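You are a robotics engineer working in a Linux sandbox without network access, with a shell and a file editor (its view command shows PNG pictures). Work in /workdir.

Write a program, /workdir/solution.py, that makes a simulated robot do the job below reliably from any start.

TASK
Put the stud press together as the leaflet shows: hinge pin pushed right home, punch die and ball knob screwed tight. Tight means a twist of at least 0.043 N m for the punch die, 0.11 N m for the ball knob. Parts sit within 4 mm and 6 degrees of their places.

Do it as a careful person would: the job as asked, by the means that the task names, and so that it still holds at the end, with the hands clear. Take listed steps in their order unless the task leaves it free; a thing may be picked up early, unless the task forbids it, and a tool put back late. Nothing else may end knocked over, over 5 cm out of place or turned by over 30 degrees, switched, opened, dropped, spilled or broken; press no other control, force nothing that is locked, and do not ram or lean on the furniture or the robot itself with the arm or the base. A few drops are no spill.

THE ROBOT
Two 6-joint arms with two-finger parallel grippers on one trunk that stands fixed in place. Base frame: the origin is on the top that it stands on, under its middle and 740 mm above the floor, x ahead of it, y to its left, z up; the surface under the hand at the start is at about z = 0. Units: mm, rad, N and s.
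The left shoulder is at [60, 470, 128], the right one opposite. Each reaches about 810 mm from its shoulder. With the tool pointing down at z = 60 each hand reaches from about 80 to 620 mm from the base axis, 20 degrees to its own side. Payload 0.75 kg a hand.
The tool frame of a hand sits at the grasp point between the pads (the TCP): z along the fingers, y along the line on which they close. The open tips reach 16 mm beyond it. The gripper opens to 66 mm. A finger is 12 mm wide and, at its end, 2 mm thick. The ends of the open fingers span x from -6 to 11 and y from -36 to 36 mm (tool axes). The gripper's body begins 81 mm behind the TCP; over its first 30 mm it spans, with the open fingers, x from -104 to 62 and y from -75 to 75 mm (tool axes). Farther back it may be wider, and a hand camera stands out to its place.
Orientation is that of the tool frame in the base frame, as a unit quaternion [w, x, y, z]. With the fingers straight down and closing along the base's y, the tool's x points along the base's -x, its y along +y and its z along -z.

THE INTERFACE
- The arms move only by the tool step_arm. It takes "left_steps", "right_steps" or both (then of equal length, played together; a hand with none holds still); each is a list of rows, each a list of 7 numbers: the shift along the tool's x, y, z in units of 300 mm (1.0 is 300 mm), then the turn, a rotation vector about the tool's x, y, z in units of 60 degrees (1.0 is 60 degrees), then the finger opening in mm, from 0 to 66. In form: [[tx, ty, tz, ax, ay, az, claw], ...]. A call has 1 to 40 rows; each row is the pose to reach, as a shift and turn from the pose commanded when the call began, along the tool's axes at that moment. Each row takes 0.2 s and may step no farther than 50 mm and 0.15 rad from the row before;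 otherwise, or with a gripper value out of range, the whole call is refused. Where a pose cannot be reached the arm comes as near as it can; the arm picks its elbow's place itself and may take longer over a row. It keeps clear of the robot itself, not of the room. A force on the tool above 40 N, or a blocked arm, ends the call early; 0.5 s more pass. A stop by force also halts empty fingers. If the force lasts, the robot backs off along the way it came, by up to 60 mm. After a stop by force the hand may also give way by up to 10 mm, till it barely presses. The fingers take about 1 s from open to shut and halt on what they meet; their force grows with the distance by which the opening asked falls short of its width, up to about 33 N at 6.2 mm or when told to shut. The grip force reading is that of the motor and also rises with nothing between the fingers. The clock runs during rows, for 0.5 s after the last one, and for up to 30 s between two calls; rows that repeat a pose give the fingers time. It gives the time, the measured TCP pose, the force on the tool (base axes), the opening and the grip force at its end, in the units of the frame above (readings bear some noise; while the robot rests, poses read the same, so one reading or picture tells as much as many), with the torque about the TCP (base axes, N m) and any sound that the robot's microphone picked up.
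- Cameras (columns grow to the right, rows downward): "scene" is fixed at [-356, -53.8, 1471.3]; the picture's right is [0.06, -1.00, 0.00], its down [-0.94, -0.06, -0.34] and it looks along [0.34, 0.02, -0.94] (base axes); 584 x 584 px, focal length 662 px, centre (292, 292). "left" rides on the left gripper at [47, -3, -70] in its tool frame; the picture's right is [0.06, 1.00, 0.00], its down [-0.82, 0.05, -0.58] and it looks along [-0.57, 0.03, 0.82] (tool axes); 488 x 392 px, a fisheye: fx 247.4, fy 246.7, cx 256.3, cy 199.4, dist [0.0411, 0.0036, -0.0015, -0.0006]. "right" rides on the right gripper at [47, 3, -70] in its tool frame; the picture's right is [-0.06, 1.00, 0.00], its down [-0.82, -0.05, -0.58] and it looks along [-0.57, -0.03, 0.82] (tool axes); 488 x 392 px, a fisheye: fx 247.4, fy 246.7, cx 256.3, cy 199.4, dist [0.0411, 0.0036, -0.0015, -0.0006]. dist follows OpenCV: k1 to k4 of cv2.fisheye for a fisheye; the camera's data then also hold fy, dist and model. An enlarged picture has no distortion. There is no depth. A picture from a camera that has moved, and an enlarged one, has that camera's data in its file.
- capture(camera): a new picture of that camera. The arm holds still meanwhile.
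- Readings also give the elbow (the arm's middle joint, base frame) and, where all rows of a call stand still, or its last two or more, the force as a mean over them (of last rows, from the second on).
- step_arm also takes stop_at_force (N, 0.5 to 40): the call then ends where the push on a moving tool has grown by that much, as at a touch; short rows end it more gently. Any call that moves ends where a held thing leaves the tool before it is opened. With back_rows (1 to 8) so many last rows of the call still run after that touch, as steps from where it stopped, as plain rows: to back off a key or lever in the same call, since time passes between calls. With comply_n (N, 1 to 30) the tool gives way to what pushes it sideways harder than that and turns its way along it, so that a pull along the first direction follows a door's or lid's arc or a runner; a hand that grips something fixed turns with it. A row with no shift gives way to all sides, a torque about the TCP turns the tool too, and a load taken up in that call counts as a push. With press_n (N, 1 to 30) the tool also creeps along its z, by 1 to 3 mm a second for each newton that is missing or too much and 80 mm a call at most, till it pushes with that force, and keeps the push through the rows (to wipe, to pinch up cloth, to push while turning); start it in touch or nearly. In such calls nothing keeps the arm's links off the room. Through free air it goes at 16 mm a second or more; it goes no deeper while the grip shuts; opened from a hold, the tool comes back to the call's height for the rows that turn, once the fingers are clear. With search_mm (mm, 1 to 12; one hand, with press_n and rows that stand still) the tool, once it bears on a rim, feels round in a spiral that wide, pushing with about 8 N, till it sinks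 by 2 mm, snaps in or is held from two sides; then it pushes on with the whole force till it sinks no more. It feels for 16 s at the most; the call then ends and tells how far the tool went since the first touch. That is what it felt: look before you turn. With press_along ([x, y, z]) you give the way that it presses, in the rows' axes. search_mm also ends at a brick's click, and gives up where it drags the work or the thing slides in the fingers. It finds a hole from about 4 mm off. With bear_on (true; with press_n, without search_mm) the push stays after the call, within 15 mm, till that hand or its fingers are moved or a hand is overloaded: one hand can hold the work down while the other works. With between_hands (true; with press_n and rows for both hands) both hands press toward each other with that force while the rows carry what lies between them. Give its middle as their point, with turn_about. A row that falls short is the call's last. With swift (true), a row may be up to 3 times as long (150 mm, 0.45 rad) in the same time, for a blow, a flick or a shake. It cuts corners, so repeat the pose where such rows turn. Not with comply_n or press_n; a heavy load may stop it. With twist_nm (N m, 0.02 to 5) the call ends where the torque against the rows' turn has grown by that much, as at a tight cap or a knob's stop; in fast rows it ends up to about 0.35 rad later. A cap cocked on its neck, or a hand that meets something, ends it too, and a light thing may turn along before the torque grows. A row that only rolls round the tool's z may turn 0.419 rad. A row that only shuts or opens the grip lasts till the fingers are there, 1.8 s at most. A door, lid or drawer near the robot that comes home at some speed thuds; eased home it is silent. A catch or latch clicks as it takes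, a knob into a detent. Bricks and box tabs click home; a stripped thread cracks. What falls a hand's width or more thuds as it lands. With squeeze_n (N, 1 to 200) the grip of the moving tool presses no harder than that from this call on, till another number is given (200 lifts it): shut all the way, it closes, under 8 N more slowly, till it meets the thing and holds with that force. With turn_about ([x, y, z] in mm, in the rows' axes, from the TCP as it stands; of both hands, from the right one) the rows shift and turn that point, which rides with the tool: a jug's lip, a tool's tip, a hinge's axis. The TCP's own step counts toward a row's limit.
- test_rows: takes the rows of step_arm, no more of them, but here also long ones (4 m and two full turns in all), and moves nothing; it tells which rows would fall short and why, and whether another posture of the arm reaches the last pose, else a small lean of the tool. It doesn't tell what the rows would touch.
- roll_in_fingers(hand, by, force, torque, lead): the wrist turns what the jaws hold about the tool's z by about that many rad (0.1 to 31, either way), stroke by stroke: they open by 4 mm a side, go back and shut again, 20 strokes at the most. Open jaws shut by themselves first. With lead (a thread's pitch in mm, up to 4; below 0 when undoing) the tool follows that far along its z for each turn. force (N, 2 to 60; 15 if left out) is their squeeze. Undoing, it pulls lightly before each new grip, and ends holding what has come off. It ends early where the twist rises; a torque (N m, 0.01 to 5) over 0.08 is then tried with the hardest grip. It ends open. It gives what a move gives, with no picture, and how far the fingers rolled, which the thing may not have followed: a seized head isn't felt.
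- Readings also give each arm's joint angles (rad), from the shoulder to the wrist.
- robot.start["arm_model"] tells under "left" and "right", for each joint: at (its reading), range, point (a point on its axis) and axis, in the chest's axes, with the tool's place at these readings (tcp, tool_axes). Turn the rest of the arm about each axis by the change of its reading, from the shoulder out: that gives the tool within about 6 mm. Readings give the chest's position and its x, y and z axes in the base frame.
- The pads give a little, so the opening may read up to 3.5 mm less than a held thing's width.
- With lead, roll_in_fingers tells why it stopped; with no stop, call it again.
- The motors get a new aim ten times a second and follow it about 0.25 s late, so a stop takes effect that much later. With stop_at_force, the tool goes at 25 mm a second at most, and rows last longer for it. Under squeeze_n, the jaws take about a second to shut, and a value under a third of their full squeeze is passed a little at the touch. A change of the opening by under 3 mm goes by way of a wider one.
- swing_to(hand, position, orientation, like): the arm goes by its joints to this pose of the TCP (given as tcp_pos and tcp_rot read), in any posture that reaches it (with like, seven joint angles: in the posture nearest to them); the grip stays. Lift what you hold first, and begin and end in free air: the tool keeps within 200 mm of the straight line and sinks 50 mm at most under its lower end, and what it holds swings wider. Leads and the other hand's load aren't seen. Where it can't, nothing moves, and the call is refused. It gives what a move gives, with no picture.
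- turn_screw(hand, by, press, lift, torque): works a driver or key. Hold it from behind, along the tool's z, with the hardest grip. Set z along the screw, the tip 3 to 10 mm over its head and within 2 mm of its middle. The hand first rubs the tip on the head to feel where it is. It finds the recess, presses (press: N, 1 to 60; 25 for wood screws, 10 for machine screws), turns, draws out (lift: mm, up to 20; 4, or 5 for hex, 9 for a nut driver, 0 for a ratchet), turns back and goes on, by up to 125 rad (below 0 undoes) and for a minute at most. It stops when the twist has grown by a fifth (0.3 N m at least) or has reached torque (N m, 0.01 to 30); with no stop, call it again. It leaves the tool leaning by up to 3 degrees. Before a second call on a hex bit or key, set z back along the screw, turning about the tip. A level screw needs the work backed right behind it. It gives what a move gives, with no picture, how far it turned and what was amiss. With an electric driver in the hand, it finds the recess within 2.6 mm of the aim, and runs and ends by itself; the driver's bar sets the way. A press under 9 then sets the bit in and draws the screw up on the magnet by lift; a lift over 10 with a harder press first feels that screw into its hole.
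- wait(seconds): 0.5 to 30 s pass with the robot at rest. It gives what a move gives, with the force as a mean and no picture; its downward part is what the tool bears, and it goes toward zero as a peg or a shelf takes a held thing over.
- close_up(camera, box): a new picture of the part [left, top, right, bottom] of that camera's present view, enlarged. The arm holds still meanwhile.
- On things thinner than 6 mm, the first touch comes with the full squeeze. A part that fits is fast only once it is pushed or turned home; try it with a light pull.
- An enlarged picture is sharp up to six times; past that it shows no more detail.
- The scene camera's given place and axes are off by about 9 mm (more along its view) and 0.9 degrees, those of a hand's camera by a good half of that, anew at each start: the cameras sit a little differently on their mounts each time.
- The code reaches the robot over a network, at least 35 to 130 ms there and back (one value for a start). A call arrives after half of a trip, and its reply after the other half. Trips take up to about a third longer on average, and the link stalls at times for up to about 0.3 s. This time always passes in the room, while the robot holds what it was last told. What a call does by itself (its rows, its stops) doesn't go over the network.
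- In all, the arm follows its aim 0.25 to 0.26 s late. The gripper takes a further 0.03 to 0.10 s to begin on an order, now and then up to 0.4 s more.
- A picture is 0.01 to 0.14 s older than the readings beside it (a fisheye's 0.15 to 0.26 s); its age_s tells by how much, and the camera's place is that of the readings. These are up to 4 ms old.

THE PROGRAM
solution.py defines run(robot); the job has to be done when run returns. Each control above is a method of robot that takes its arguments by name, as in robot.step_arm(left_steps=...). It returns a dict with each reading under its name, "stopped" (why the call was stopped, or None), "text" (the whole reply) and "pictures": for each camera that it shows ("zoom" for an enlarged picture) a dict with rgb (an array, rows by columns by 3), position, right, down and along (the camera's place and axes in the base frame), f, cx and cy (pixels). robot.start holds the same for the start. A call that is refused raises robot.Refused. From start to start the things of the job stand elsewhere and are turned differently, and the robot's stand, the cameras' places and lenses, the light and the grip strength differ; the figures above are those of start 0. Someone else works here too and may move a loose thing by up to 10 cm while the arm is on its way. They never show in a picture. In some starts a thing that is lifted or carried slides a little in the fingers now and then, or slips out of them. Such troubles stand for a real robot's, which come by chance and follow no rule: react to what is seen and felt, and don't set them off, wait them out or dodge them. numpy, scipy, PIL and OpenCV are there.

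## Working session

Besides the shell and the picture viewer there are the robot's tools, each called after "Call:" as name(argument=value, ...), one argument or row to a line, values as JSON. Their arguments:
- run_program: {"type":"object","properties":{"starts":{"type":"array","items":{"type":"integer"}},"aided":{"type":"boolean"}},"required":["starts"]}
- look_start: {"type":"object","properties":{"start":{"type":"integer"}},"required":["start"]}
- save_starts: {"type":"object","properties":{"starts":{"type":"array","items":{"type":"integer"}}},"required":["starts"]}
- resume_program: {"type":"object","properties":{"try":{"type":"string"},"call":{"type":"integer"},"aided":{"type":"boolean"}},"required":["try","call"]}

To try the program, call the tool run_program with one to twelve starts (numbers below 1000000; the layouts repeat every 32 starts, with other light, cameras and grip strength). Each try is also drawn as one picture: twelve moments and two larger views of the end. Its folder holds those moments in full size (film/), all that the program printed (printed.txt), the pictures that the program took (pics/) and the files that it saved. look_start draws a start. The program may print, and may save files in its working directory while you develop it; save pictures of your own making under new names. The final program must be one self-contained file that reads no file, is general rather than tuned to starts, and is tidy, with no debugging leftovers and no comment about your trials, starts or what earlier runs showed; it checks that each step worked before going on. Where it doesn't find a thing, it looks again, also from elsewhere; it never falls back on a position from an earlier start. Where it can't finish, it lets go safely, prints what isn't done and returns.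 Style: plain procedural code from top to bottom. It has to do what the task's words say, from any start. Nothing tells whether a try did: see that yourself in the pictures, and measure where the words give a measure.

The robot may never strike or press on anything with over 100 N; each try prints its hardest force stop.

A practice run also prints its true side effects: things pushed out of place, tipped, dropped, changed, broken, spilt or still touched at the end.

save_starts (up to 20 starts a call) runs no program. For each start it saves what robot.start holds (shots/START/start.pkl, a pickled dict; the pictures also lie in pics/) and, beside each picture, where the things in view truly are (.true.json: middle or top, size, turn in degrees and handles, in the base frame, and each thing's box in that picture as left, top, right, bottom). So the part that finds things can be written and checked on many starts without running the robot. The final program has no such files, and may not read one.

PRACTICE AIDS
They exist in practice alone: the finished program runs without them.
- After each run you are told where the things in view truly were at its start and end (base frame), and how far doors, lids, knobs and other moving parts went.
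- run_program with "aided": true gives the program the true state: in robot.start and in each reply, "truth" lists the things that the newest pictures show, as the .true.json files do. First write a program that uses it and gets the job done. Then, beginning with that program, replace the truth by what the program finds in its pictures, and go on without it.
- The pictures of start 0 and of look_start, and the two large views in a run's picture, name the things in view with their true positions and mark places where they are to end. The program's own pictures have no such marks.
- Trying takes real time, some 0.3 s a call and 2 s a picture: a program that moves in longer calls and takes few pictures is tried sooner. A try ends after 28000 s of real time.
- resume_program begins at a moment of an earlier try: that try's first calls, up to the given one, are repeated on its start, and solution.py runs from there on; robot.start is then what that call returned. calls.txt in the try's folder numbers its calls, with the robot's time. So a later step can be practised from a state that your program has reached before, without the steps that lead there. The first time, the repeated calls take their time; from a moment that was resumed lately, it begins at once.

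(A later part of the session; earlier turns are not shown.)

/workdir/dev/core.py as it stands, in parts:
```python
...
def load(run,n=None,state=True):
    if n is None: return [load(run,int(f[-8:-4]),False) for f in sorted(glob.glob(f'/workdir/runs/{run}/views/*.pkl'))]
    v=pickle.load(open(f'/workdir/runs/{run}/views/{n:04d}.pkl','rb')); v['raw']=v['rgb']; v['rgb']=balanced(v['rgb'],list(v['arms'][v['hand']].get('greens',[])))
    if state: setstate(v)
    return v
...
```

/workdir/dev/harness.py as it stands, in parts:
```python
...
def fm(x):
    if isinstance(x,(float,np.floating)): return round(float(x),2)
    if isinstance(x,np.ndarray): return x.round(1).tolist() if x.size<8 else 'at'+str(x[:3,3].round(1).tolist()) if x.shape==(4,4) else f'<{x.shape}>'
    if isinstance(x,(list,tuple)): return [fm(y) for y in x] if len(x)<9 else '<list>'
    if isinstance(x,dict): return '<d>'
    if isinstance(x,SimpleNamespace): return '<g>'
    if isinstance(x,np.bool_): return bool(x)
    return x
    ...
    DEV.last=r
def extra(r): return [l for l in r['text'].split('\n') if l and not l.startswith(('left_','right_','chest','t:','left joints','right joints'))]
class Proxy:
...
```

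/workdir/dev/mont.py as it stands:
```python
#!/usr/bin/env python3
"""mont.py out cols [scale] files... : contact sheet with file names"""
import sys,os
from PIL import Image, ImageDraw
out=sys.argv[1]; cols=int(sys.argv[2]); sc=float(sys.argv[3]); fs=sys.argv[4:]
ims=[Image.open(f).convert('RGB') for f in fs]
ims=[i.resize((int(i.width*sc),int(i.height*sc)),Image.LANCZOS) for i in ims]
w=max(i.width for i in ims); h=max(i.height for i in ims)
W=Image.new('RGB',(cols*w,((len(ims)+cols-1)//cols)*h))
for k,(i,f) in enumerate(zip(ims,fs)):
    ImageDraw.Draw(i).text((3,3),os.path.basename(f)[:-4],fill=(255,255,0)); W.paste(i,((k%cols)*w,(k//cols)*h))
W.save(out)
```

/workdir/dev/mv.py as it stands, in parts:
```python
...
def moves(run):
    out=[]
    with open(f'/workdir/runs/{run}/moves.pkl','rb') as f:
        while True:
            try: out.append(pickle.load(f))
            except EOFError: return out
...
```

```bash
cd /workdir; grep -v "fit \|spot" runs/046_start12/log.txt | cut -c1-230 | head -190
```

```text
[3 5s] search_frame [True, 0.84, [212.7, 45.2], -3.79]
[33 96s] >> seek left ['die tray', 'cup', 'spring', 'ram', 'punch', 'pin'] [150, 230, 0]
[47 135s]  look_closely ['pin', False, None]
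[59 178s]  look_closely ['pin', True, [[203.0, 157.2, 17.0], 'z', [-0.94, -0.24, 0.24], '', 'TRUE [202.0, 157.0, 16.0] in frame [-66.8, 107.0, 16.0] yaw -75.0 tilt 77']]
[60 184s] >> seek right ['lever tray', 'lever', 'knob'] [130, -210, 0]
[67 202s] left offs [-0.2, 0.2, -0.1, -0.0, -0.6, -1.5] mount [-1.8, 5.8, -2.2, 0.1, 0.0, -0.1] frame err [0.9, -0.7, -0.8] [(0.84, 1.2), (0.92, 1.4), (0.91, 1.0), (0.89, 0.5), (0.91, 0.5), (0.8, 0.5), (0.91, 0.4)]
[67 202s] right offs [-2.0, -0.3, 0.7, 3.7, 1.2, -3.4] mount [10.3, -4.6, -10.4, 0.3, 0.1, -0.1] frame err [0.9, -0.7, -0.8] [(0.89, 0.8), (0.96, 2.1), (0.87, 6.0), (0.92, 1.4), (0.9, 0.3), (0.86, 0.3)]
[67 202s] CHECKPOINT seen call 67 real 243 cpu 50
[67 202s] >> set_frame
[67 202s]  plan_frame [[180.0, 25.0, 0.0], -47.15, []]
[67 202s]  >> drag_frame [-37.9, -24.5, 0.0]
[82 227s]   >> let_go left
[87 236s]   search_frame [True, 0.8, [180.0, 42.3], -16.51]
[88 242s]  plan_frame [[180.0, 42.3, 0.0], -33.49, []]
[88 242s]  >> turn_frame -0.58
[97 264s]   search_frame [True, 0.86, [180.3, 43.1], -50.97]
[98 267s]  plan_frame [[180.3, 43.1, 0.0], 0.97, []]
[104 288s] CHECKPOINT frame call 104 real 324 cpu 54
[104 288s] >> locate cup
[108 294s]  look_closely ['cup', True, [[160.6, 269.9, 45.0], 'z', [0.0, 0.0, 1.0], '', 'TRUE [159.0, 269.0, 46.0] in frame [-234.4, 129.5, 46.0] yaw -92.0 tilt 0']]
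[108 294s] >> fit_cup
[108 294s]  choose_grasp ['cup', 24.18, [0.0, 36, 'tool z', [0.6, 0.4, -0.6]]]
[108 294s]  >> take left cup
[116 310s]  take [20.8, 21.0]
[117 312s]  >> bring left 24
[120 328s]  >> thread_in left 15 6 [[210.5, 6.7, 43.1], 38]
[122 328s]   gauge cup aside 1.6 gap 25.4 tilt 1.4 lag [ 0.5 -2.2 -0.6] fingers 20.8
[127 334s]   hover cup aside 0.6 gap 18.7 tilt 0.3 lag [-0.4 -0.5  0.3] fingers 20.8
[128 336s]  thread_in cup aside 0.2 gap 10.1 tilt 0.1 lag [-0.2 -0.  -1.1] fingers 20.8
[130 338s]  feed cup aside 0.2 gap 0.2 tilt 0.1 lag [-0.1 -0.1 -0.7] fingers 20.8
[130 338s]  >> let_go left
[133 342s]  >> locate cup
[138 353s]   inspect ['cup', True, [[210.4, 6.8, 34.3], 'z', [0.03, 0.02, 1.0], 'aside 0.7 gap -0.4 tilt 2.1', 'TRUE [211.0, 7.0, 35.0] in frame [-0.3, 0.9, 35.0] yaw 74.0 tilt 0']]
[138 353s] CHECKPOINT cup call 138 real 392 cpu 56
[138 353s] >> locate spring
[142 359s]  look_closely ['spring', True, [[156.5, 200.4, 62.3], 'z', [0.0, 0.0, 1.0], '', 'TRUE [154.0, 199.0, 61.0] in frame [-184.0, 80.7, 61.0] yaw -92.0 tilt 0']]
[142 359s] >> fit_spring
[142 359s]  choose_grasp ['spring', 0.61, [0.0, 36, 'tool z', [-0.3, 0.4, -0.9]]]
[142 359s]  >> take left spring
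[149 372s]  take [21.4, 21.0]
[150 374s]  >> bring left 18
[154 384s]  gauge spring aside 2.3 gap 17.9 tilt 2.4 lag [ 0.8 -0.1 -1.9] fingers 21.4
[156 387s]  hover spring aside 0.2 gap 6.0 tilt 0.3 lag [0.1 0.1 0.8] fingers 21.4
[158 387s]  gauge spring aside 1.7 gap 5.5 tilt 4.5 lag [0.1 0.1 0.8] fingers 21.4
[163 393s]  hover spring aside 0.6 gap 6.4 tilt 0.1 lag [ 0.2  0.4 -0.3] fingers 21.4
[165 393s]  gauge spring aside 1.5 gap 6.2 tilt 4.4 lag [ 0.2  0.4 -0.3] fingers 21.4
[170 399s]  hover spring aside 0.6 gap 5.6 tilt 0.3 lag [-0.4  0.2 -0.5] fingers 21.4
[171 401s]  feed spring aside 2.4 gap 1.7 tilt 0.8 lag [-1.8  0.7 -3.1] fingers 21.4
[171 401s]  >> let_go left
[174 404s]  >> locate spring
[179 417s]   inspect ['spring', True, [[211.6, 3.8, 165.1], 'z', [0.02, 0.0, 1.0], 'aside 3.1 gap 0.4 tilt 1.0', 'TRUE [212.0, 3.0, 165.0] in frame [3.4, -0.9, 165.0] yaw 3.0 tilt 0']]
[179 417s] CHECKPOINT spring call 179 real 463 cpu 60
[179 417s] >> locate ram
[183 425s]  look_closely ['ram', True, [[4.9, 271.3, 48.2], 'z', [-0.0, 0.0, 1.0], '', 'TRUE [2.0, 270.0, 48.0] in frame [-336.1, 9.9, 48.0] yaw -70.0 tilt 0']]
[183 425s] >> fit_ram
[183 425s]  choose_grasp ['ram', 0.87, [0.0, 44, 'tool z', [-0.5, 0.1, -0.9]]]
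[183 425s]  >> take left ram
[191 436s]  take [26.1, 21.3]
[192 438s]  >> bring left 108
[194 450s]  >> thread_in left 87.7 4.5 [[210.5, 6.7, 193.7], 50]
[196 450s]   gauge ram aside 2.8 gap 106.7 tilt 0.7 lag [ 0.4 -0.2  2.8] fingers 26.1
[201 456s]   hover ram aside 4.0 gap 93.0 tilt 0.1 lag [-0.5 -0.2 -0.8] fingers 26.1
[203 456s]   gauge ram aside 4.5 gap 92.7 tilt 0.1 lag [-0.5 -0.2 -0.8] fingers 26.1
[208 462s]   hover ram aside 3.6 gap 89.7 tilt 0.1 lag [-0.1 -0.3  0.2] fingers 26.1
[209 463s]  thread_in ram aside 4.8 gap 84.1 tilt 0.3 lag [-0.8  0.9 -0.9] fingers 26.1
[211 467s]  >> thread_in left 57.7 4.5 [[210.5, 6.7, 169.7], 50]
[213 467s]   gauge ram aside 1.9 gap 62.4 tilt 0.8 lag [-0.7  0.5  1.4] fingers 26.1
[218 474s]   hover ram aside 2.3 gap 63.6 tilt 0.6 lag [-1.   1.1 -1.8] fingers 26.1
[219 475s]  thread_in ram aside 0.9 gap 51.9 tilt 0.2 lag [-0.   0.7  1.3] fingers 26.1
[223 483s]  feed ram aside 0.1 gap 0.3 tilt 0.4 lag [-0.4  0.6 -0.3] fingers 26.1
[223 483s]  >> let_go left
[226 488s]  >> locate ram
[231 500s]   inspect ['ram', True, [[211.0, 6.6, 139.7], 'z', [-0.0, -0.0, 1.0], 'aside 0.6 gap -0.3 tilt 0.3', 'TRUE [211.0, 6.0, 140.0] in frame [0.5, 0.3, 140.0] yaw 72.0 tilt 0']]
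[231 500s] CHECKPOINT ram call 231 real 563 cpu 64
[231 500s] >> locate punch
[235 516s]  look_closely ['punch', True, [[8.1, 184.5, 15.9], 'z', [0.0, -0.0, -1.0], '', 'TRUE [7.0, 183.0, 15.0] in frame [-266.3, -42.2, 15.0] yaw 9.0 tilt 0']]
[235 516s] >> fit_punch
[235 516s]  choose_grasp ['punch', inf, '']
[235 516s]  >> restage punch
[235 516s]   >> take left punch
[243 534s]   take [13.5, 21.0]
[244 536s]   >> put_down left
[250 546s]    gauge punch aside 1.2 gap -123.4 tilt 0.4 lag [-0.5 -0.4  2.8] fingers 13.5
[253 550s]    >> let_go left
[256 555s]   >> locate punch
[260 560s]    look_closely ['punch', True, [[212.0, 6.8, 202.7], 'z', [-0.0, -0.0, -1.0], 'aside 1.5 gap -117.6 tilt 0.1', 'TRUE [212.0, 6.0, 203.0] in frame [1.1, 1.0, 203.0] yaw 119.0 tilt 0']]
[260 560s]  choose_grasp ['punch', 11.27, [0.0, 29, 'tool z', [-0.8, -0.5, -0.2]]]
[260 560s]  >> take left punch
[268 576s]  take [13.5, 21.2]
[269 578s]  >> bring left 16
[273 591s]  gauge punch aside 1.0 gap 18.7 tilt 2.9 lag [0.8 0.3 0.1] fingers 13.5
[275 594s]  hover punch aside 0.2 gap 12.4 tilt 0.3 lag [ 0.1  0.2 -0.1] fingers 13.5
[277 594s]  gauge punch aside 0.6 gap 12.3 tilt 0.3 lag [ 0.1  0.2 -0.1] fingers 13.5
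[280 598s]  hover punch aside 0.5 gap 13.0 tilt 0.3 lag [0.2 0.3 0.3] fingers 13.5
[283 605s]  hover punch aside 0.4 gap 4.7 tilt 0.2 lag [-0.2 -0.4  0.7] fingers 13.5
[284 605s]  ram_lift -2.77
[288 610s]  >> screw_home right 200 0.06 0
[289 612s]   roll <list>
[293 628s]   roll <list>
[296 634s]   roll <list>
[300 646s]   roll <list>
[303 651s]   roll <list>
[307 668s]   roll <list>
[310 673s]   roll <list>
[313 685s]      > step_arm {'twist_nm': 0.06} stopped in row 24 (right hand): the torque grew by the amount asked; the commanded pose is now the measured one []
[313 685s]   roll <list>
[316 690s]   roll <list>
[319 694s]      > step_arm {'twist_nm': 0.06} stopped in row 3 (right hand): the torque grew by the amount asked; the commanded pose is now the measured one []
[319 694s]   roll <list>
[322 698s]  >> let_go left
[325 702s]  >> locate punch
[330 715s]   inspect ['punch', True, [[210.2, 6.1, 85.2], 'z', [0.02, 0.03, -1.0], 'aside 1.2 gap -0.0 tilt 1.9', 'TRUE [211.0, 6.0, 85.0] in frame [0.5, 0.3, 85.0] yaw 115.0 tilt 0']]
[330 715s] CHECKPOINT punch call 330 real 874 cpu 74
[330 715s] >> locate lever
[335 730s]  look_closely ['lever', True, [[187.4, -201.3, 23.4], 'z', [0.0, 0.0, 1.0], '', 'TRUE [191.0, -204.0, 23.0] in frame [148.5, -150.0, 23.0] yaw -67.0 tilt 90']]
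[335 730s] >> fit_lever
[335 730s]  >> locate pin
[340 748s]   look_closely ['pin', True, [[200.1, 158.6, 17.4], 'z', [-0.94, -0.24, 0.25], '', 'TRUE [200.0, 159.0, 16.0] in frame [-123.8, 90.2, 16.0] yaw -75.0 tilt 77']]
[340 748s]  choose_grasp ['pin', 19.25, [3.5, 23.7, 'tool z', [-0.5, 0.4, -0.8]]]
[340 748s]  choose_grasp ['lever', 1.75, [0.0, 36, 'tool z', [-0.0, -0.0, -1.0]]]
[341 755s]  >> take right lever
[352 768s]  take [18.5, 21.1]
[353 770s]  >> slot_lever right
[353 770s]   >> bring right 50
[360 790s]   gauge lever aside 3.5 gap 25.0 tilt 2.3 lag [0.5 0.8 3. ] fingers 18.5
[365 796s]   roll <list>
[366 799s]  slot_lever lever aside 1.3 gap 2.4 tilt 2.3 lag [-0.5 -0.9 -1.8] fingers 18.5
[366 799s]  >> take left pin
[372 811s]  take [14.9, 20.9]
[373 814s]     > step_arm {} stopped in row 7 (left hand): the held thing left the tool; the commanded pose is now the measured one []
[373 814s]  !!! SETBACK the pin slipped out of the left hand whole>fit_lever>lift>slide>drive>send>_sb
[373 814s] >> clear_hands
[376 821s]  >> put_down right
[376 821s]   !!! SETBACK the right arm has no free way whole>clear_hands>put_down>go_to_best>_sb
[376 821s] >> clear_hands
[377 823s]  >> put_down right
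[377 823s]   !!! SETBACK the right arm has no free way whole>clear_hands>put_down>go_to_best>_sb
[377 823s] >> clear_hands
[378 824s]  >> put_down right
[378 824s]   !!! SETBACK the right arm has no free way whole>clear_hands>put_down>go_to_best>_sb
[378 824s] >> clear_hands
[379 826s]  >> put_down right
[379 826s]   !!! SETBACK the right arm has no free way whole>clear_hands>put_down>go_to_best>_sb
[379 826s] >> clear_hands
[380 827s]  >> put_down right
[380 827s]   !!! SETBACK the right arm has no free way whole>clear_hands>put_down>go_to_best>_sb
[380 827s] >> clear_hands
[381 829s]  >> put_down right
[381 829s]   !!! SETBACK the right arm has no free way whole>clear_hands>put_down>go_to_best>_sb
[381 829s] >> clear_hands
[382 830s]  >> put_down right
[382 830s]   !!! SETBACK the right arm has no free way whole>clear_hands>put_down>go_to_best>_sb
[382 830s] >> clear_hands
[383 832s]  >> put_down right
[383 832s]   !!! SETBACK the right arm has no free way whole>clear_hands>put_down>go_to_best>_sb
[383 832s] >> clear_hands
[384 833s]  >> put_down right
[384 833s]   !!! SETBACK the right arm has no free way whole>clear_hands>put_down>go_to_best>_sb
[384 833s] >> clear_hands
[385 835s]  >> put_down right
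[385 835s]   !!! SETBACK the right arm has no free way whole>clear_hands>put_down>go_to_best>_sb
[385 835s] >> clear_hands
[386 836s]  >> put_down right
[386 836s]   !!! SETBACK the right arm has no free way whole>clear_hands>put_down>go_to_best>_sb
[386 836s] >> clear_hands
[387 838s]  >> put_down right
[387 838s]   !!! SETBACK the right arm has no free way whole>clear_hands>put_down>go_to_best>_sb
[387 838s] >> clear_hands
[388 839s]  >> put_down right
[388 839s]   !!! SETBACK the right arm has no free way whole>clear_hands>put_down>go_to_best>_sb
[388 839s] >> clear_hands
[389 841s]  >> put_down right
[389 841s]   !!! SETBACK the right arm has no free way whole>clear_hands>put_down>go_to_best>_sb
[389 841s] >> clear_hands
[390 842s]  >> put_down right
[390 842s]   !!! SETBACK the right arm has no free way whole>clear_hands>put_down>go_to_best>_sb
[390 842s] >> clear_hands
[391 844s]  >> put_down right
[391 844s]   !!! SETBACK the right arm has no free way whole>clear_hands>put_down>go_to_best>_sb
[391 844s] END ['cup', 'spring', 'ram', 'punch'] real 1009 cpu 82
[392 844s]     cup TRUE [211.0, 7.0, 35.0] in frame [-0.3, 0.9, 35.0] yaw 74.0 tilt 0
[392 844s]     spring TRUE [210.0, 6.0, 165.0] in frame [-0.2, -0.5, 165.0] yaw -84.0 tilt 0
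[392 844s]     ram TRUE [211.0, 6.0, 140.0] in frame [0.5, 0.3, 140.0] yaw 64.0 tilt 0
[392 844s]     punch TRUE [211.0, 6.0, 85.0] in frame [0.5, 0.3, 85.0] yaw 115.0 tilt 0
[392 844s]     lever TRUE [235.0, -24.0, 281.0] in frame [38.9, -0.6, 281.0] yaw 41.0 tilt 61
[392 844s]     pin TRUE [195.0, 166.0, 13.0] in frame [-132.4, 90.9, 13.0] yaw 50.0 tilt 84
[392 844s]     knob TRUE [-15.0, -192.0, 16.0] in frame [6.9, -300.1, 16.0] yaw 115.0 tilt 0
```

```bash
cd /workdir; sed -i 's/if len(x)<9 else/if len(x)<14 else/' dev/harness.py; show(){ grep -v "  fit \|spot" runs/046_start$1/log.txt | cut -c1-200 | awk -v a=$2 -v b=$3 '{n=substr($1,2)+0; if(n>=a&&n<=b)print}'; }; grep CHECKP runs/046_start0/log.txt; show 0 230 520
```

```text
[51 157s] CHECKPOINT seen call 51 real 188 cpu 25
[129 321s] CHECKPOINT frame call 129 real 352 cpu 36
[159 373s] CHECKPOINT cup call 159 real 404 cpu 38
[191 426s] CHECKPOINT spring call 191 real 464 cpu 42
[254 513s] CHECKPOINT ram call 254 real 579 cpu 46
[453 963s] CHECKPOINT punch call 453 real 1344 cpu 58
[231 477s]   hover ram aside 3.4 gap 93.2 tilt 0.2 lag [-1.7  0.1 -2.2] fingers 25.9
[232 479s]  thread_in ram aside 1.2 gap 84.9 tilt 0.3 lag [ 0.6 -0.4 -1.7] fingers 25.9
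[234 483s]  >> thread_in left 57.7 4.5 [[209.2, 5.3, 169.7], 50]
[236 483s]   gauge ram aside 2.3 gap 60.9 tilt 1.6 lag [0.4 0.2 2.8] fingers 25.9
[241 488s]   hover ram aside 2.4 gap 63.8 tilt 0.6 lag [-0.5 -1.5 -2.1] fingers 25.9
[242 490s]  thread_in ram aside 1.1 gap 51.5 tilt 0.3 lag [0.4 0.4 1.7] fingers 25.9
[246 497s]  feed ram aside 0.5 gap 0.9 tilt 0.1 lag [-0.4 -0.3 -0.9] fingers 25.9
[246 497s]  >> let_go left
[249 501s]  >> locate ram
[254 513s]   inspect ['ram', True, [[209.4, 4.7, 139.5], 'z', [-0.0, 0.01, 1.0], 'aside 1.0 gap -0.5 tilt 0.4', 'TRUE [217.0, 6.0, 140.0] in frame [0.5, 0.9, 140.0] yaw 95.0 tilt 0']]
[254 513s] CHECKPOINT ram call 254 real 579 cpu 46
[254 513s] >> locate punch
[258 522s]  look_closely ['punch', True, [[37.1, 300.1, 22.4], 'z', [-0.0, -0.0, -1.0], '', 'TRUE [44.0, 302.0, 21.0] in frame [-338.5, 52.7, 21.0] yaw -42.0 tilt 0']]
[258 522s] >> fit_punch
[258 522s]  choose_grasp ['punch', inf, '']
[258 522s]  >> restage punch
[258 522s]   >> take left punch
[266 535s]   take [13.8, 19.8]
[267 537s]   >> put_down left
[272 547s]    gauge punch aside 0.5 gap -125.2 tilt 0.9 lag [ 0.3 -0.   0.4] fingers 13.8
[275 551s]    >> let_go left
[278 555s]   >> locate punch
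[282 560s]    look_closely ['punch', True, [[209.3, 4.9, 203.2], 'z', [0.0, 0.01, -1.0], 'aside 0.5 gap -118.1 tilt 0.3', 'TRUE [216.0, 6.0, 203.0] in frame [-0.2, 0.1, 203.0] yaw 132.0 tilt 0']]
[282 560s]  choose_grasp ['punch', 10.79, [0.0, 29, 'tool z', [-0.6, -0.8, -0.2]]]
[282 560s]  >> take left punch
[289 576s]  take [13.8, 18.6]
[290 578s]  >> bring left 16
[294 588s]  gauge punch aside 2.2 gap 14.0 tilt 0.5 lag [-0.5  0.8 -0.8] fingers 13.8
[299 594s]  hover punch aside 0.7 gap 12.6 tilt 0.3 lag [-0.1 -0.5  0.5] fingers 13.8
[307 608s]  hover punch aside 0.9 gap 3.3 tilt 0.4 lag [ 0.4  0.7 -0.2] fingers 13.8
[308 608s]  ram_lift -2.2
[311 612s]  >> screw_home right 200 0.06 0
[312 614s]   roll <list>
[316 629s]   roll <list>
[319 635s]   roll <list>
[323 648s]   roll <list>
[326 653s]   roll <list>
[330 665s]   roll <list>
[333 670s]   roll <list>
[337 685s]   roll <list>
[340 691s]   roll <list>
[344 700s]      > step_arm {'twist_nm': 0.06} stopped in row 13 (right hand): the torque grew by the amount asked; the commanded pose is now the measured one []
[344 700s]   roll <list>
[347 704s]   roll <list>
[351 721s]   roll <list>
[354 726s]   roll <list>
[358 736s]      > step_arm {'twist_nm': 0.06} stopped in row 14 (right hand): the torque grew by the amount asked; the commanded pose is now the measured one []
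[358 736s]   roll <list>
[361 740s]   roll <list>
[365 758s]   roll <list>
[368 763s]   roll <list>
[372 781s]   roll <list>
[375 786s]   roll <list>
[379 796s]      > step_arm {'twist_nm': 0.06} stopped in row 15 (right hand): the torque grew by the amount asked; the commanded pose is now the measured one []
[379 796s]   roll <list>
[382 800s]   roll <list>
[386 818s]   roll <list>
[389 823s]   roll <list>
[393 840s]      > step_arm {'twist_nm': 0.06} stopped in row 35 (right hand): the torque grew by the amount asked; the commanded pose is now the measured one []
[393 840s]   roll <list>
[396 846s]   roll <list>
[399 862s]   roll <list>
[402 868s]   roll <list>
[406 885s]   roll <list>
[408 887s]   !!! SETBACK the thread does not come tight whole>fit_punch>screw_home>_sb
[408 887s] >> clear_hands
[416 906s] search_frame [True, 0.8, [180.0, 43.5], -50.92]
[416 906s] >> locate punch
[420 913s]  inspect ['punch', True, [[210.5, 5.9, 84.6], 'z', [0.03, 0.04, -1.0], 'aside 1.0 gap 0.5 tilt 2.7', 'TRUE [218.0, 6.0, 85.0] in frame [0.5, 0.3, 85.0] yaw -180.0 tilt 0']]
[420 913s] >> fit_punch
[420 913s]  choose_grasp ['punch', 24.5, [0.0, 29, 'tool z', [-0.4, -0.9, -0.2]]]
[420 913s]  >> take left punch
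[430 927s]  take [13.4, 20.3]
[437 936s]  >> screw_home right 200 0.06 0
[438 937s]   roll <list>
[442 943s]      > step_arm {'twist_nm': 0.06} stopped in row 5 (right hand): the torque grew by the amount asked; the commanded pose is now the measured one []
[442 943s]   roll <list>
[445 947s]  >> let_go left
[448 950s]  >> locate punch
[453 963s]   inspect ['punch', True, [[210.7, 7.4, 85.3], 'z', [0.0, 0.04, -1.0], 'aside 0.7 gap -0.2 tilt 2.1', 'TRUE [218.0, 6.0, 85.0] in frame [0.5, 0.9, 85.0] yaw 148.0 tilt 0']]
[453 963s] CHECKPOINT punch call 453 real 1344 cpu 58
[453 963s] >> locate lever
[458 974s]  look_closely ['lever', True, [[132.3, -176.2, 24.6], 'z', [-0.0, 0.0, 1.0], '', 'TRUE [138.0, -178.0, 23.0] in frame [93.1, -177.1, 23.0] yaw -77.0 tilt 90']]
[458 974s] >> fit_lever
[458 974s]  >> locate pin
[463 988s]   look_closely ['pin', True, [[346.5, 396.3, 8.2], 'z', [-0.99, 0.02, 0.11], '', 'TRUE [355.0, 397.0, 7.0] in frame [-217.2, 353.4, 7.0] yaw 94.0 tilt 84']]
[463 988s]  choose_grasp ['pin', 26.06, [10.0, 28.7, 'tool z', [0.0, 0.1, -1.0]]]
[463 988s]  choose_grasp ['lever', 1.42, [0.0, 36, 'tool z', [0.0, -0.0, -1.0]]]
[464 991s]  >> take right lever
[469 998s]  take [18.6, 32.6]
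[470 1000s]  >> slot_lever right
[470 1000s]   >> bring right 50
[477 1020s]   gauge lever aside 2.0 gap 24.1 tilt 2.9 lag [0.5 1.1 2.5] fingers 18.6
[482 1026s]   roll <list>
[483 1029s]  slot_lever lever aside 1.1 gap 0.6 tilt 2.4 lag [-1.  -0.2 -0.3] fingers 18.6
[483 1029s]  >> take left pin
[488 1040s]  take [14.7, 33.1]
[491 1049s]  gauge lever aside 2.5 gap -1.5 tilt 2.1 lag [-1.5  0.1  0.5] fingers 18.6
[497 1054s]  gauge lever aside 0.4 gap -0.3 tilt 1.9 lag [0.5 0.  0.2] fingers 18.6
[497 1054s]  >> bring left 55
[498 1059s]  >> thread_in left 38.6 9 [[198.2, 65.5, 198.3], 48] ['left']
[499 1059s]   gauge pin aside 3.4 gap 53.2 tilt 0.3 lag [ 0.2 -0.   0.1] fingers 14.7
[504 1064s]   hover pin aside 0.5 gap 42.1 tilt 1.4 lag [0.1 1.1 0.4] fingers 14.7
[505 1064s]   gauge pin aside 0.5 gap 42.6 tilt 1.5 lag [0.1 1.1 0.4] fingers 14.7
[510 1069s]   hover pin aside 0.4 gap 43.8 tilt 0.1 lag [ 0.2 -1.3  0.1] fingers 14.7
[511 1071s]  thread_in pin aside 1.1 gap 31.0 tilt 0.4 lag [-0.5 -1.3  0.7] fingers 14.7
[513 1074s]  press_on pin aside 2.7 gap 29.2 tilt 1.2 lag [ -1.4 -10.    0.9] fingers 14.7
[514 1077s]  circle ['right', 1.5]
[515 1078s]  press_on pin aside 3.0 gap 29.1 tilt 1.3 lag [-1.7 -9.9  1. ] fingers 14.7
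[516 1081s]  circle ['right', 1.5]
[517 1082s]  press_on pin aside 3.0 gap 29.0 tilt 1.1 lag [ -1.9 -10.    0.8] fingers 14.7
[518 1086s]  circle ['right', 2.5]
[519 1086s]  press_on pin aside 3.0 gap 28.8 tilt 1.0 lag [ -1.9 -10.    1.1] fingers 14.7
[520 1090s]  circle ['right', 2.5]
```

```bash
cd /workdir; cat > dev/rolls.py <<'EOF'
import pickle,sys,numpy as np
f=open(f'/workdir/runs/{sys.argv[1]}/moves.pkl','rb'); M=[]
while True:
    try: M.append(pickle.load(f))
    except EOFError: break
prev=None
for n,k,kw,r in M:
    if 'twist_nm' in kw or (len(sys.argv)>2 and int(sys.argv[2])<=n<=int(sys.argv[3])):
        print(n,'q5',prev['right_joint angles'][6],'->',r['right_joint angles'][6],'Tz R',prev['right_torque'][2],'->',r['right_torque'][2],'L',prev['left_torque'][2],'->',r['left_torque'][2],'gapR',r['right_finger_gap'],r['right_finger_force'],'gapL',r['left_finger_gap'],r['left_finger_force'],'zL',r['left_tcp_pos'][2],'zR',prev['right_tcp_pos'][2],r['right_tcp_pos'][2],'FzR',r['right_contact_force'][2],'FL',r['left_contact_force'],'dt',round(r['t']-prev['t'],1),(r['stopped'] or '')[:18])
    prev=r
EOF
for s in 0 12 3 8; do echo $s; python3 dev/rolls.py 046_start$s; done
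```

```text
0
316 q5 -2.595 -> 2.601 Tz R 0.04 -> 0.11 L -0.12 -> -0.08 gapR 25.9 33.9 gapL 13.8 19.0 zL 71.8 zR 189.6 191.1 FzR 1.5 FL [2.4, -1.7, -5.8] dt 12.3 
323 q5 -2.597 -> 2.601 Tz R 0.09 -> 0.12 L -0.1 -> -0.18 gapR 24.6 32.8 gapL 13.8 18.2 zL 73.3 zR 188.0 187.6 FzR 0.8 FL [1.6, -0.4, -5.4] dt 9.5 
330 q5 -2.602 -> 2.588 Tz R 0.1 -> 0.09 L -0.08 -> -0.28 gapR 25.9 33.0 gapL 13.8 18.0 zL 73.5 zR 189.6 189.8 FzR -1.7 FL [1.6, 1.3, -5.8] dt 8.8 
337 q5 -2.583 -> 2.611 Tz R 0.08 -> 0.21 L -0.1 -> -0.08 gapR 25.9 33.4 gapL 13.8 18.0 zL 73.7 zR 188.6 188.6 FzR 0.2 FL [1.9, 2.5, -4.0] dt 11.6 
344 q5 -2.595 -> -0.92 Tz R 0.1 -> -0.2 L -0.14 -> 0.08 gapR 25.9 32.9 gapL 13.4 17.8 zL 73.6 zR 188.2 187.7 FzR 0.3 FL [0.0, -0.1, 0.0] dt 6.0 stopped in row 13 
351 q5 -2.594 -> 2.599 Tz R 0.09 -> 0.16 L 0.02 -> -0.04 gapR 25.9 32.8 gapL 13.8 18.7 zL 73.1 zR 188.2 188.7 FzR 0.5 FL [-0.4, 0.0, 0.5] dt 13.9 
358 q5 -2.588 -> -0.658 Tz R 0.04 -> -0.2 L -0.02 -> 0.0 gapR 25.9 33.3 gapL 13.8 17.8 zL 73.0 zR 189.5 189.4 FzR 0.7 FL [1.4, -1.0, -1.0] dt 6.2 stopped in row 14 
365 q5 -2.595 -> 2.595 Tz R 0.07 -> 0.2 L -0.08 -> -0.06 gapR 25.9 32.8 gapL 13.4 17.9 zL 72.5 zR 189.3 189.3 FzR 3.2 FL [-0.4, -1.2, 0.4] dt 14.8 
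372 q5 -2.594 -> 2.602 Tz R 0.06 -> 0.23 L -0.01 -> -0.14 gapR 25.9 32.7 gapL 13.8 18.3 zL 72.5 zR 188.1 188.2 FzR -0.5 FL [-0.1, 0.2, 0.0] dt 14.3 
379 q5 -2.595 -> -0.639 Tz R 0.06 -> -0.21 L 0.05 -> 0.02 gapR 25.9 33.0 gapL 13.4 18.2 zL 72.4 zR 190.5 190.6 FzR 0.6 FL [0.4, 0.0, -0.8] dt 6.3 stopped in row 15 
386 q5 -2.597 -> 2.599 Tz R 0.05 -> 0.2 L 0.02 -> -0.12 gapR 25.9 32.8 gapL 13.4 17.6 zL 72.3 zR 190.2 190.3 FzR 8.4 FL [0.4, 0.1, -0.2] dt 14.4 
393 q5 -2.602 -> 2.295 Tz R 0.05 -> -0.22 L 0.01 -> 0.05 gapR 24.6 33.0 gapL 13.4 17.5 zL 72.3 zR 184.2 184.1 FzR 0.2 FL [-0.9, 0.6, -0.5] dt 13.5 stopped in row 35 
399 q5 -2.588 -> 2.601 Tz R 0.07 -> 0.19 L 0.01 -> -0.17 gapR 25.9 33.1 gapL 13.8 18.3 zL 72.4 zR 189.1 189.1 FzR 2.1 FL [0.7, -0.2, 0.3] dt 14.0 
406 q5 -2.613 -> 2.581 Tz R 0.05 -> 0.22 L -0.02 -> -0.13 gapR 25.9 33.3 gapL 13.4 18.1 zL 72.4 zR 187.8 188.2 FzR 0.8 FL [0.3, -0.7, 0.1] dt 13.9 
442 q5 -2.599 -> -2.056 Tz R 0.06 -> -0.18 L -0.01 -> -0.01 gapR 25.9 33.2 gapL 13.8 20.5 zL 73.6 zR 189.7 189.5 FzR 0.0 FL [1.0, -0.6, -0.5] dt 2.3 stopped in row 5 (
12
293 q5 -2.597 -> 2.601 Tz R 0.08 -> 0.13 L -0.1 -> 0.11 gapR 26.1 21.0 gapL 13.5 21.0 zL 88.4 zR 192.3 192.1 FzR 2.4 FL [1.4, -4.9, -6.9] dt 12.9 
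300 q5 -2.595 -> 2.601 Tz R 0.08 -> 0.09 L 0.15 -> 0.04 gapR 24.4 21.2 gapL 13.9 21.3 zL 91.3 zR 190.0 190.3 FzR 1.8 FL [2.4, -3.5, -4.4] dt 7.6 
307 q5 -2.599 -> 2.587 Tz R -0.03 -> 0.09 L -0.05 -> -0.04 gapR 23.4 20.7 gapL 13.5 21.1 zL 91.5 zR 187.7 185.9 FzR 2.2 FL [1.0, -3.6, -4.5] dt 12.5 
313 q5 -2.602 -> 0.759 Tz R -0.08 -> -0.17 L 0.05 -> 0.11 gapR 26.1 21.4 gapL 13.9 21.1 zL 91.5 zR 192.5 192.3 FzR 0.3 FL [-0.3, -1.1, -1.3] dt 9.3 stopped in row 24 
319 q5 -2.602 -> -2.494 Tz R 0.01 -> -0.16 L 0.06 -> 0.22 gapR 26.1 21.5 gapL 13.5 21.3 zL 90.5 zR 191.2 191.1 FzR 2.9 FL [-0.3, 1.0, -0.9] dt 1.1 stopped in row 3 (
3
342 q5 -2.608 -> 2.581 Tz R -0.07 -> 0.1 L -0.09 -> 0.18 gapR 25.9 33.2 gapL 13.7 18.2 zL 78.7 zR 191.7 190.6 FzR 3.1 FL [1.9, -4.5, -6.6] dt 13.6 
349 q5 -2.578 -> 2.615 Tz R -0.03 -> 0.12 L 0.01 -> 0.0 gapR 25.8 33.3 gapL 13.7 18.8 zL 81.2 zR 195.1 194.8 FzR 6.5 FL [2.2, -4.5, -5.4] dt 12.8 
356 q5 -2.609 -> 2.581 Tz R 0.03 -> 0.12 L -0.03 -> 0.07 gapR 24.5 32.8 gapL 13.7 18.0 zL 81.4 zR 190.8 189.1 FzR 2.3 FL [0.7, -3.1, -5.1] dt 13.2 
363 q5 -2.587 -> 2.611 Tz R 0.08 -> 0.23 L 0.07 -> -0.27 gapR 25.8 32.9 gapL 13.8 18.9 zL 82.2 zR 194.9 194.8 FzR -0.1 FL [1.5, -2.0, -4.6] dt 14.0 
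370 q5 -2.599 -> -2.217 Tz R -0.14 -> -0.18 L 0.0 -> 0.09 gapR 26.0 33.1 gapL 13.6 17.9 zL 82.2 zR 190.5 190.0 FzR 0.6 FL [-2.7, 0.8, 0.3] dt 1.7 stopped in row 4 (
8
278 q5 -2.601 -> 2.588 Tz R -0.06 -> 0.1 L 0.08 -> -0.15 gapR 25.8 33.2 gapL 13.7 19.3 zL 86.4 zR 194.7 197.1 FzR -3.9 FL [5.4, -6.6, -5.0] dt 13.7 
285 q5 -2.595 -> 2.597 Tz R 0.06 -> 0.07 L -0.09 -> 0.09 gapR 24.5 33.1 gapL 13.7 20.2 zL 88.2 zR 192.4 192.3 FzR 0.8 FL [3.4, -3.0, -4.3] dt 8.0 
292 q5 -2.597 -> 2.597 Tz R 0.08 -> 0.13 L 0.05 -> 0.05 gapR 25.9 33.5 gapL 13.7 19.3 zL 88.9 zR 195.9 196.2 FzR 0.8 FL [1.5, -1.6, -3.2] dt 11.9 
298 q5 -2.608 -> 2.58 Tz R 0.08 -> 0.22 L 0.04 -> -0.23 gapR 26.0 32.5 gapL 13.7 20.0 zL 88.6 zR 193.9 192.0 FzR 0.3 FL [1.5, -1.8, -2.7] dt 14.4 
305 q5 -2.587 -> 2.604 Tz R 0.06 -> 0.17 L -0.01 -> 0.03 gapR 25.8 32.9 gapL 13.6 19.4 zL 89.5 zR 194.7 195.4 FzR -0.5 FL [1.0, -0.6, -3.1] dt 13.2 
312 q5 -2.583 -> 2.606 Tz R 0.09 -> 0.2 L 0.01 -> -0.27 gapR 25.8 33.5 gapL 13.7 20.3 zL 89.4 zR 193.4 191.6 FzR 0.1 FL [0.3, -0.9, -2.9] dt 15.3 
319 q5 -2.595 -> -1.878 Tz R 0.01 -> -0.14 L -0.02 -> 0.08 gapR 25.8 32.3 gapL 13.6 19.1 zL 89.2 zR 194.5 193.6 FzR 0.1 FL [-0.8, 0.3, -1.4] dt 2.6 stopped in row 7 (
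```

```bash
cd /workdir; show(){ grep -v "  fit \|spot" runs/046_start$1/log.txt | cut -c1-200 | awk -v a=$2 -v b=$3 '{n=substr($1,2)+0; if(n>=a&&n<=b)print}'; }; show 0 520 528 | head -20; echo; grep -A32 "CHECKPOINT punch" runs/046_start3/log.txt | grep -v "  fit "| cut -c1-200| tail -12; show 3 440 484; grep -B3 -A3 REFUSED runs/046_start3/log.txt | cut -c1-200;  grep -h REFUSED runs/046_start*/log.txt | cut -c1-200
```

```text
[520 1090s]  circle ['right', 2.5]
[521 1090s]  press_on pin aside 2.8 gap 28.9 tilt 0.9 lag [ -1.5 -10.    1.3] fingers 14.7
[522 1094s]  circle ['right', 3.5]
[523 1094s]  press_on pin aside 3.1 gap 28.9 tilt 0.8 lag [ -2.  -10.    1.3] fingers 14.7
[524 1098s]  circle ['right', 4.5]
[525 1099s]  press_on pin aside 2.9 gap 28.9 tilt 0.9 lag [ -1.7 -10.1   1.3] fingers 14.7
[525 1099s]  !!! SETBACK the pin does not go through the lever whole>fit_lever>_sb
[525 1099s] >> clear_hands
[527 1104s]  >> put_down left
[527 1104s]   !!! SETBACK the left arm has no free way whole>clear_hands>put_down>go_to_best>_sb
[527 1104s] >> clear_hands
[527 1104s]  >> put_down left
[527 1104s]   !!! SETBACK the left arm has no free way whole>clear_hands>put_down>go_to_best>_sb
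[527 1104s] >> clear_hands
[527 1104s]  >> put_down left
[527 1104s]   !!! SETBACK the left arm has no free way whole>clear_hands>put_down>go_to_best>_sb
[527 1104s] >> clear_hands
[527 1104s]  >> put_down left
[527 1104s]   !!! SETBACK the left arm has no free way whole>clear_hands>put_down>go_to_best>_sb
[527 1104s] >> clear_hands

[396 850s]      > step_arm {} None ['stops so far: 1']
[397 851s]      > step_arm {} None ['stops so far: 1']
[398 852s]      > step_arm {} None ['stops so far: 1']
[399 853s]      > step_arm {} None ['stops so far: 1']
[400 854s]      > step_arm {} None ['stops so far: 1']
[401 855s]      > step_arm {} None ['stops so far: 1']
[402 856s]      > step_arm {} None ['stops so far: 1']
[403 858s]      > step_arm {'squeeze_n': 200} None ['stops so far: 1']
[403 858s]  take [18.5, 32.8]
[404 860s]     > step_arm {} None ['stops so far: 1']
[404 860s]  >> slot_lever right
[404 860s]   >> bring right 50
[440 933s]      > step_arm {} None ['stops so far: 1']
[441 936s]      > step_arm {} None ['stops so far: 1']
[441 936s]  >> thread_in left 38.6 9 [[194.6, 39.9, 198.3], 48] ['left']
[442 936s]   gauge pin aside 5.5 gap 57.4 tilt 2.1 lag [-1.3 -0.3 -4.4] fingers 14.6
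[443 937s]      > step_arm {} None ['stops so far: 1']
[444 938s]      > step_arm {} None ['stops so far: 1']
[445 939s]      > step_arm {} None ['stops so far: 1']
[446 940s]      > step_arm {} None ['stops so far: 1']
[447 942s]      > step_arm {} None ['stops so far: 1']
[447 942s]   hover pin aside 2.9 gap 42.8 tilt 0.5 lag [-2.1 -0.1 -0.8] fingers 14.6
[448 942s]   gauge pin aside 3.2 gap 41.8 tilt 0.8 lag [-2.1 -0.1 -0.8] fingers 14.6
[449 943s]      > step_arm {} None ['stops so far: 1']
[450 944s]      > step_arm {} None ['stops so far: 1']
[451 945s]      > step_arm {} None ['stops so far: 1']
[452 946s]      > step_arm {} None ['stops so far: 1']
[452 946s]   hover pin aside 0.8 gap 42.7 tilt 0.2 lag [-0.5  0.1  0.3] fingers 14.6
[453 946s]   gauge pin aside 0.8 gap 43.0 tilt 0.2 lag [-0.5  0.1  0.3] fingers 14.6
[454 948s]      > step_arm {} None ['stops so far: 1']
[455 948s]      > step_arm {} None ['stops so far: 1']
[455 948s]   hover pin aside 0.9 gap 42.2 tilt 0.4 lag [0.7 0.7 0. ] fingers 14.6
[456 950s]      > step_arm {} None ['stops so far: 1']
[456 950s]  thread_in pin aside 0.4 gap 31.0 tilt 0.1 lag [-0.3 -1.5  0.3] fingers 14.6
[457 952s]     > step_arm {} None ['stops so far: 1']
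[458 953s]     > step_arm {} None ['stops so far: 1']
[458 953s]  press_on pin aside 3.5 gap 29.3 tilt 1.2 lag [-1.7 -9.7  1.8] fingers 14.6
[459 957s]     > step_arm {} None ['stops so far: 1']
[459 957s]  circle ['right', 1.5]
[460 957s]     > step_arm {} None ['stops so far: 1']
[460 957s]  press_on pin aside 3.5 gap 29.0 tilt 1.4 lag [-1.8 -9.9  1.6] fingers 14.6
[461 961s]     > step_arm {} None ['stops so far: 1']
[461 961s]  circle ['right', 1.5]
[462 962s]     > step_arm {} None ['stops so far: 1']
[462 962s]  press_on pin aside 4.0 gap 27.9 tilt 1.3 lag [-1.9 -9.4  2.3] fingers 14.6
[463 965s]     > step_arm {} None ['stops so far: 1']
[463 965s]  circle ['right', 2.5]
[464 966s]     > step_arm {} None ['stops so far: 1']
[464 966s]  press_on pin aside 4.2 gap 27.3 tilt 1.3 lag [-1.9 -9.9  2.6] fingers 14.6
[465 969s]     > step_arm {} None ['stops so far: 1']
[465 969s]  circle ['right', 2.5]
[466 970s]     > step_arm {} None ['stops so far: 1']
[466 970s]  press_on pin aside 4.4 gap 27.9 tilt 1.1 lag [ -2.1 -10.3   2.9] fingers 14.6
[467 974s]     > step_arm {} None ['stops so far: 1']
[467 974s]  circle ['right', 3.5]
[468 974s]     > step_arm {} None ['stops so far: 1']
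[469 976s]     > step_arm {} None ['stops so far: 1']
[470 977s]     > step_arm {} None ['stops so far: 1']
[470 977s]  press_on pin aside 3.5 gap 17.5 tilt 0.9 lag [-1.5 -8.5  2.3] fingers 14.6
[471 980s]     > step_arm {} None ['stops so far: 1']
[471 980s]  circle ['right', 4.5]
[472 981s]     > step_arm {} None ['stops so far: 1']
[472 981s]  press_on pin aside 3.4 gap 17.2 tilt 1.1 lag [ -1.4 -10.    2. ] fingers 14.6
[472 981s]  !!! SETBACK the pin does not go through the lever whole>fit_lever>_sb
[472 981s] >> clear_hands
[473 984s]     > step_arm {} None ['stops so far: 1']
[474 987s]     > step_arm {} None ['stops so far: 1']
[474 987s]  >> put_down left
[475 993s]      > step_arm {} None ['stops so far: 1']
[476 994s]      > step_arm {} None ['stops so far: 1']
[477 996s]      > step_arm {} None ['stops so far: 1']
[478 996s]      > step_arm {} None ['stops so far: 1']
[479 998s]      > step_arm {} None ['stops so far: 1']
[480 999s]      > step_arm {} None ['stops so far: 1']
[480 999s]   >> let_go left
[481 1000s]       > step_arm {} None ['stops so far: 1']
[482 1002s]       > step_arm {} None ['stops so far: 1']
[483 1004s]       > step_arm {} None ['stops so far: 1']
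[484 1006s]     > step_arm {} None ['stops so far: 1']
[484 1006s]  >> put_down right
[484 1006s]   !!! SETBACK the right arm has no free way whole>clear_hands>put_down>go_to_best>_sb
[484 1006s] >> clear_hands
[177 414s]      > step_arm {} None ['stops so far: 1']
[177 414s]  >> locate cup
[178 418s]      > step_arm {} None ['stops so far: 1']
[179 418s]   REFUSED step_arm row 9 steps farther than a row can; nothing moved whole>fit_cup>confirm>locate>inspect>two_views>go_and_see>go_to_best>drive>send
[179 418s] >> clear_hands
[180 419s]     > step_arm {} None ['stops so far: 1']
[181 421s]     > step_arm {} None ['stops so far: 1']
[532 1392s]   REFUSED step_arm row 19 steps farther than a row can; nothing moved whole>locate>seek>look_closely>two_views>go_and_see>go_to_best>drive>send
[876 2824s]   REFUSED step_arm row 7 steps farther than a row can; nothing moved whole>locate>seek>sweep>go_to_best>drive>send
[179 418s]   REFUSED step_arm row 9 steps farther than a row can; nothing moved whole>fit_cup>confirm>locate>inspect>two_views>go_and_see>go_to_best>drive>send
[318 818s]   REFUSED step_arm row 16 steps farther than a row can; nothing moved whole>locate>seek>look_closely>two_views>go_and_see>go_to_best>drive>send
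[864 2796s]   REFUSED step_arm row 9 steps farther than a row can; nothing moved whole>locate>seek>sweep>go_to_best>drive>send
[867 2799s]  REFUSED step_arm row 4 steps farther than a row can; nothing moved whole>clear_hands>park>travel>go_to_best>drive>send
[883 2838s]   REFUSED step_arm row 14 steps farther than a row can; nothing moved whole>locate>seek>look_closely>two_views>go_and_see>go_to_best>drive>send
[910 2917s]   REFUSED step_arm row 10 steps farther than a row can; nothing moved whole>locate>seek>sweep>go_to_best>drive>send
```

```bash
cd /workdir; sed -i "s/and not l.startswith(('left_',/and not l.startswith(('stops so far','left_',/" dev/harness.py; grep -m3 -B6 "stops so far" runs/046_start3/log.txt | cut -c1-250 | head -12; grep "fit lever\|fit frame\|fit pin" runs/046_start0/log.txt | tail -14; grep "fit lever\|fit frame\|fit pin\|gauge lever" runs/046_start3/log.txt | tail -19; python3 dev/mont.py /tmp/m.png 4 0.85 $(ls runs/046_start0/fits/*lever.jpg | tail -4) $(ls runs/046_start0/fits/*pin.jpg | tail -2)  $(ls runs/046_start3/fits/*lever.jpg | tail -4) $(ls runs/046_start3/fits/*pin.jpg | tail -2)
```

```text
[75 204s]    >> let_go left
[78 208s]   >> locate pin
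[82 214s]         fit pin [80, 82] 0.76 moved [2.2, -0.6, -4.7, -6.9, 4.0, 0.8]
[82 214s]    look_closely ['pin', True, [[393.3, 395.8, 7.7], 'z', [-0.99, 0.0, 0.12], '', 'TRUE [394.0, 398.0, 7.0] in frame [-180.1, -422.2, 7.0] yaw -89.0 tilt 84']]
[83 218s]  plan_frame [[180.0, 25.0, 0.0], 133.34, []]
[83 218s]  >> drag_frame [-59.1, 43.7, 0.0]
[96 241s]      > step_arm {} stopped in row 5 (right hand): the arm was blocked; the commanded pose is now the measured one ['stops so far: 1']
[96 241s]   >> let_go right
[97 242s]       > step_arm {} None ['stops so far: 1']
[98 243s]       > step_arm {} None ['stops so far: 1']
[477 1020s]        fit frame [475] 0.73 moved [1.7, -0.4, -0.7, 0.0, -0.0, 0.0]
[477 1020s]        fit frame [477] 0.7 moved [1.5, -0.1, -0.3, 0.2, -0.2, 0.3]
[477 1020s]        fit lever [475, 477] 0.66 moved [0.8, 2.2, 0.8, 0.0, -0.3, -0.6]
[477 1020s]        fit lever [475, 477] 0.81 moved [0.7, 2.2, 0.8, -0.6, 0.5, -0.7]
[485 1037s]        fit pin [485] 0.75 moved [-1.8, 0.5, 0.5, 0.0, 0.1, -0.1]
[491 1049s]       fit frame [491] 0.6 moved [2.3, 1.1, -0.3, 0.0, 0.1, 0.0]
[491 1049s]       fit lever [491] 0.88 moved [-0.6, -1.2, -1.6, 0.1, 0.3, 0.3]
[497 1054s]       fit frame [497] 0.64 moved [2.3, 1.1, -0.1, 0.0, 0.1, 0.0]
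[497 1054s]       fit lever [497] 0.79 moved [0.0, -0.1, -0.0, -0.0, 0.2, 0.2]
[499 1059s]        fit frame [499] 0.26 moved [-2.5, -3.9, 0.1, -0.3, -0.4, -0.0]
[499 1059s]        fit pin [499] 0.72 moved [-2.8, 0.5, 2.6, -0.1, 0.0, -0.4]
[499 1059s]        fit pin [499] 0.66 moved [-2.0, 1.9, 3.3, 0.3, -0.5, -0.5]
[505 1064s]        fit frame [505] 0.75 moved [0.7, 0.8, 0.1, 0.3, -0.1, 0.2]
[505 1064s]        fit pin [505] 0.78 moved [0.1, 0.7, -0.1, 0.0, -0.1, -0.2]
[394 847s]        fit lever [394] 0.87 moved [-0.2, -0.3, -0.4, -0.0, 0.0, 0.0]
[411 881s]        fit frame [409] 0.79 moved [0.6, -0.6, -0.1, 0.1, 0.0, 0.1]
[411 881s]        fit frame [411] 0.7 moved [-0.9, -2.3, -0.8, -0.1, 0.3, -0.4]
[411 881s]        fit lever [409, 411] 0.82 moved [0.4, 0.9, 0.6, -0.3, 0.0, 0.7]
[411 881s]   gauge lever aside 1.5 gap 24.3 tilt 3.0 lag [0.1 0.5 2.6] fingers 18.5
[421 900s]        fit pin [421] 0.76 moved [-0.1, 0.1, 0.6, 0.0, 0.1, 0.1]
[428 914s]       fit frame [428] 0.65 moved [1.2, -1.4, 0.0, -0.1, -0.2, 0.0]
[428 914s]       fit lever [428] 0.88 moved [-0.2, -0.8, -0.1, -0.3, 0.6, 1.0]
[428 914s]  gauge lever aside 3.4 gap 1.5 tilt 2.2 lag [-2.9 -0.4 -0.7] fingers 18.5
[434 919s]       fit frame [434] 0.61 moved [0.7, -1.1, 0.0, -0.1, -0.2, 0.1]
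[434 919s]       fit lever [434] 0.85 moved [0.3, 0.2, 0.0, 0.1, 0.1, -0.0]
[434 919s]  gauge lever aside 0.3 gap -0.6 tilt 2.0 lag [0.5 0.1 0.2] fingers 18.5
[442 936s]        fit frame [442] 0.66 moved [0.4, -0.3, 1.2, -0.0, 0.0, -0.0]
[442 936s]        fit pin [442] 0.83 moved [1.1, 2.0, 1.0, 1.1, -1.3, 0.8]
[448 942s]        fit frame [448] 0.77 moved [0.5, 0.0, 0.8, 0.1, -0.1, -0.1]
[448 942s]        fit pin [448] 0.74 moved [-0.5, -1.0, -0.3, -0.4, 0.4, -0.2]
[448 942s]        fit pin [448] 0.73 moved [-0.5, -1.1, -0.3, -0.4, 0.5, -0.1]
[453 946s]        fit frame [453] 0.69 moved [0.4, -0.8, 1.1, -0.1, -0.1, -0.0]
[453 946s]        fit pin [453] 0.78 moved [0.2, 0.3, -0.2, -0.0, 0.0, -0.0]
```

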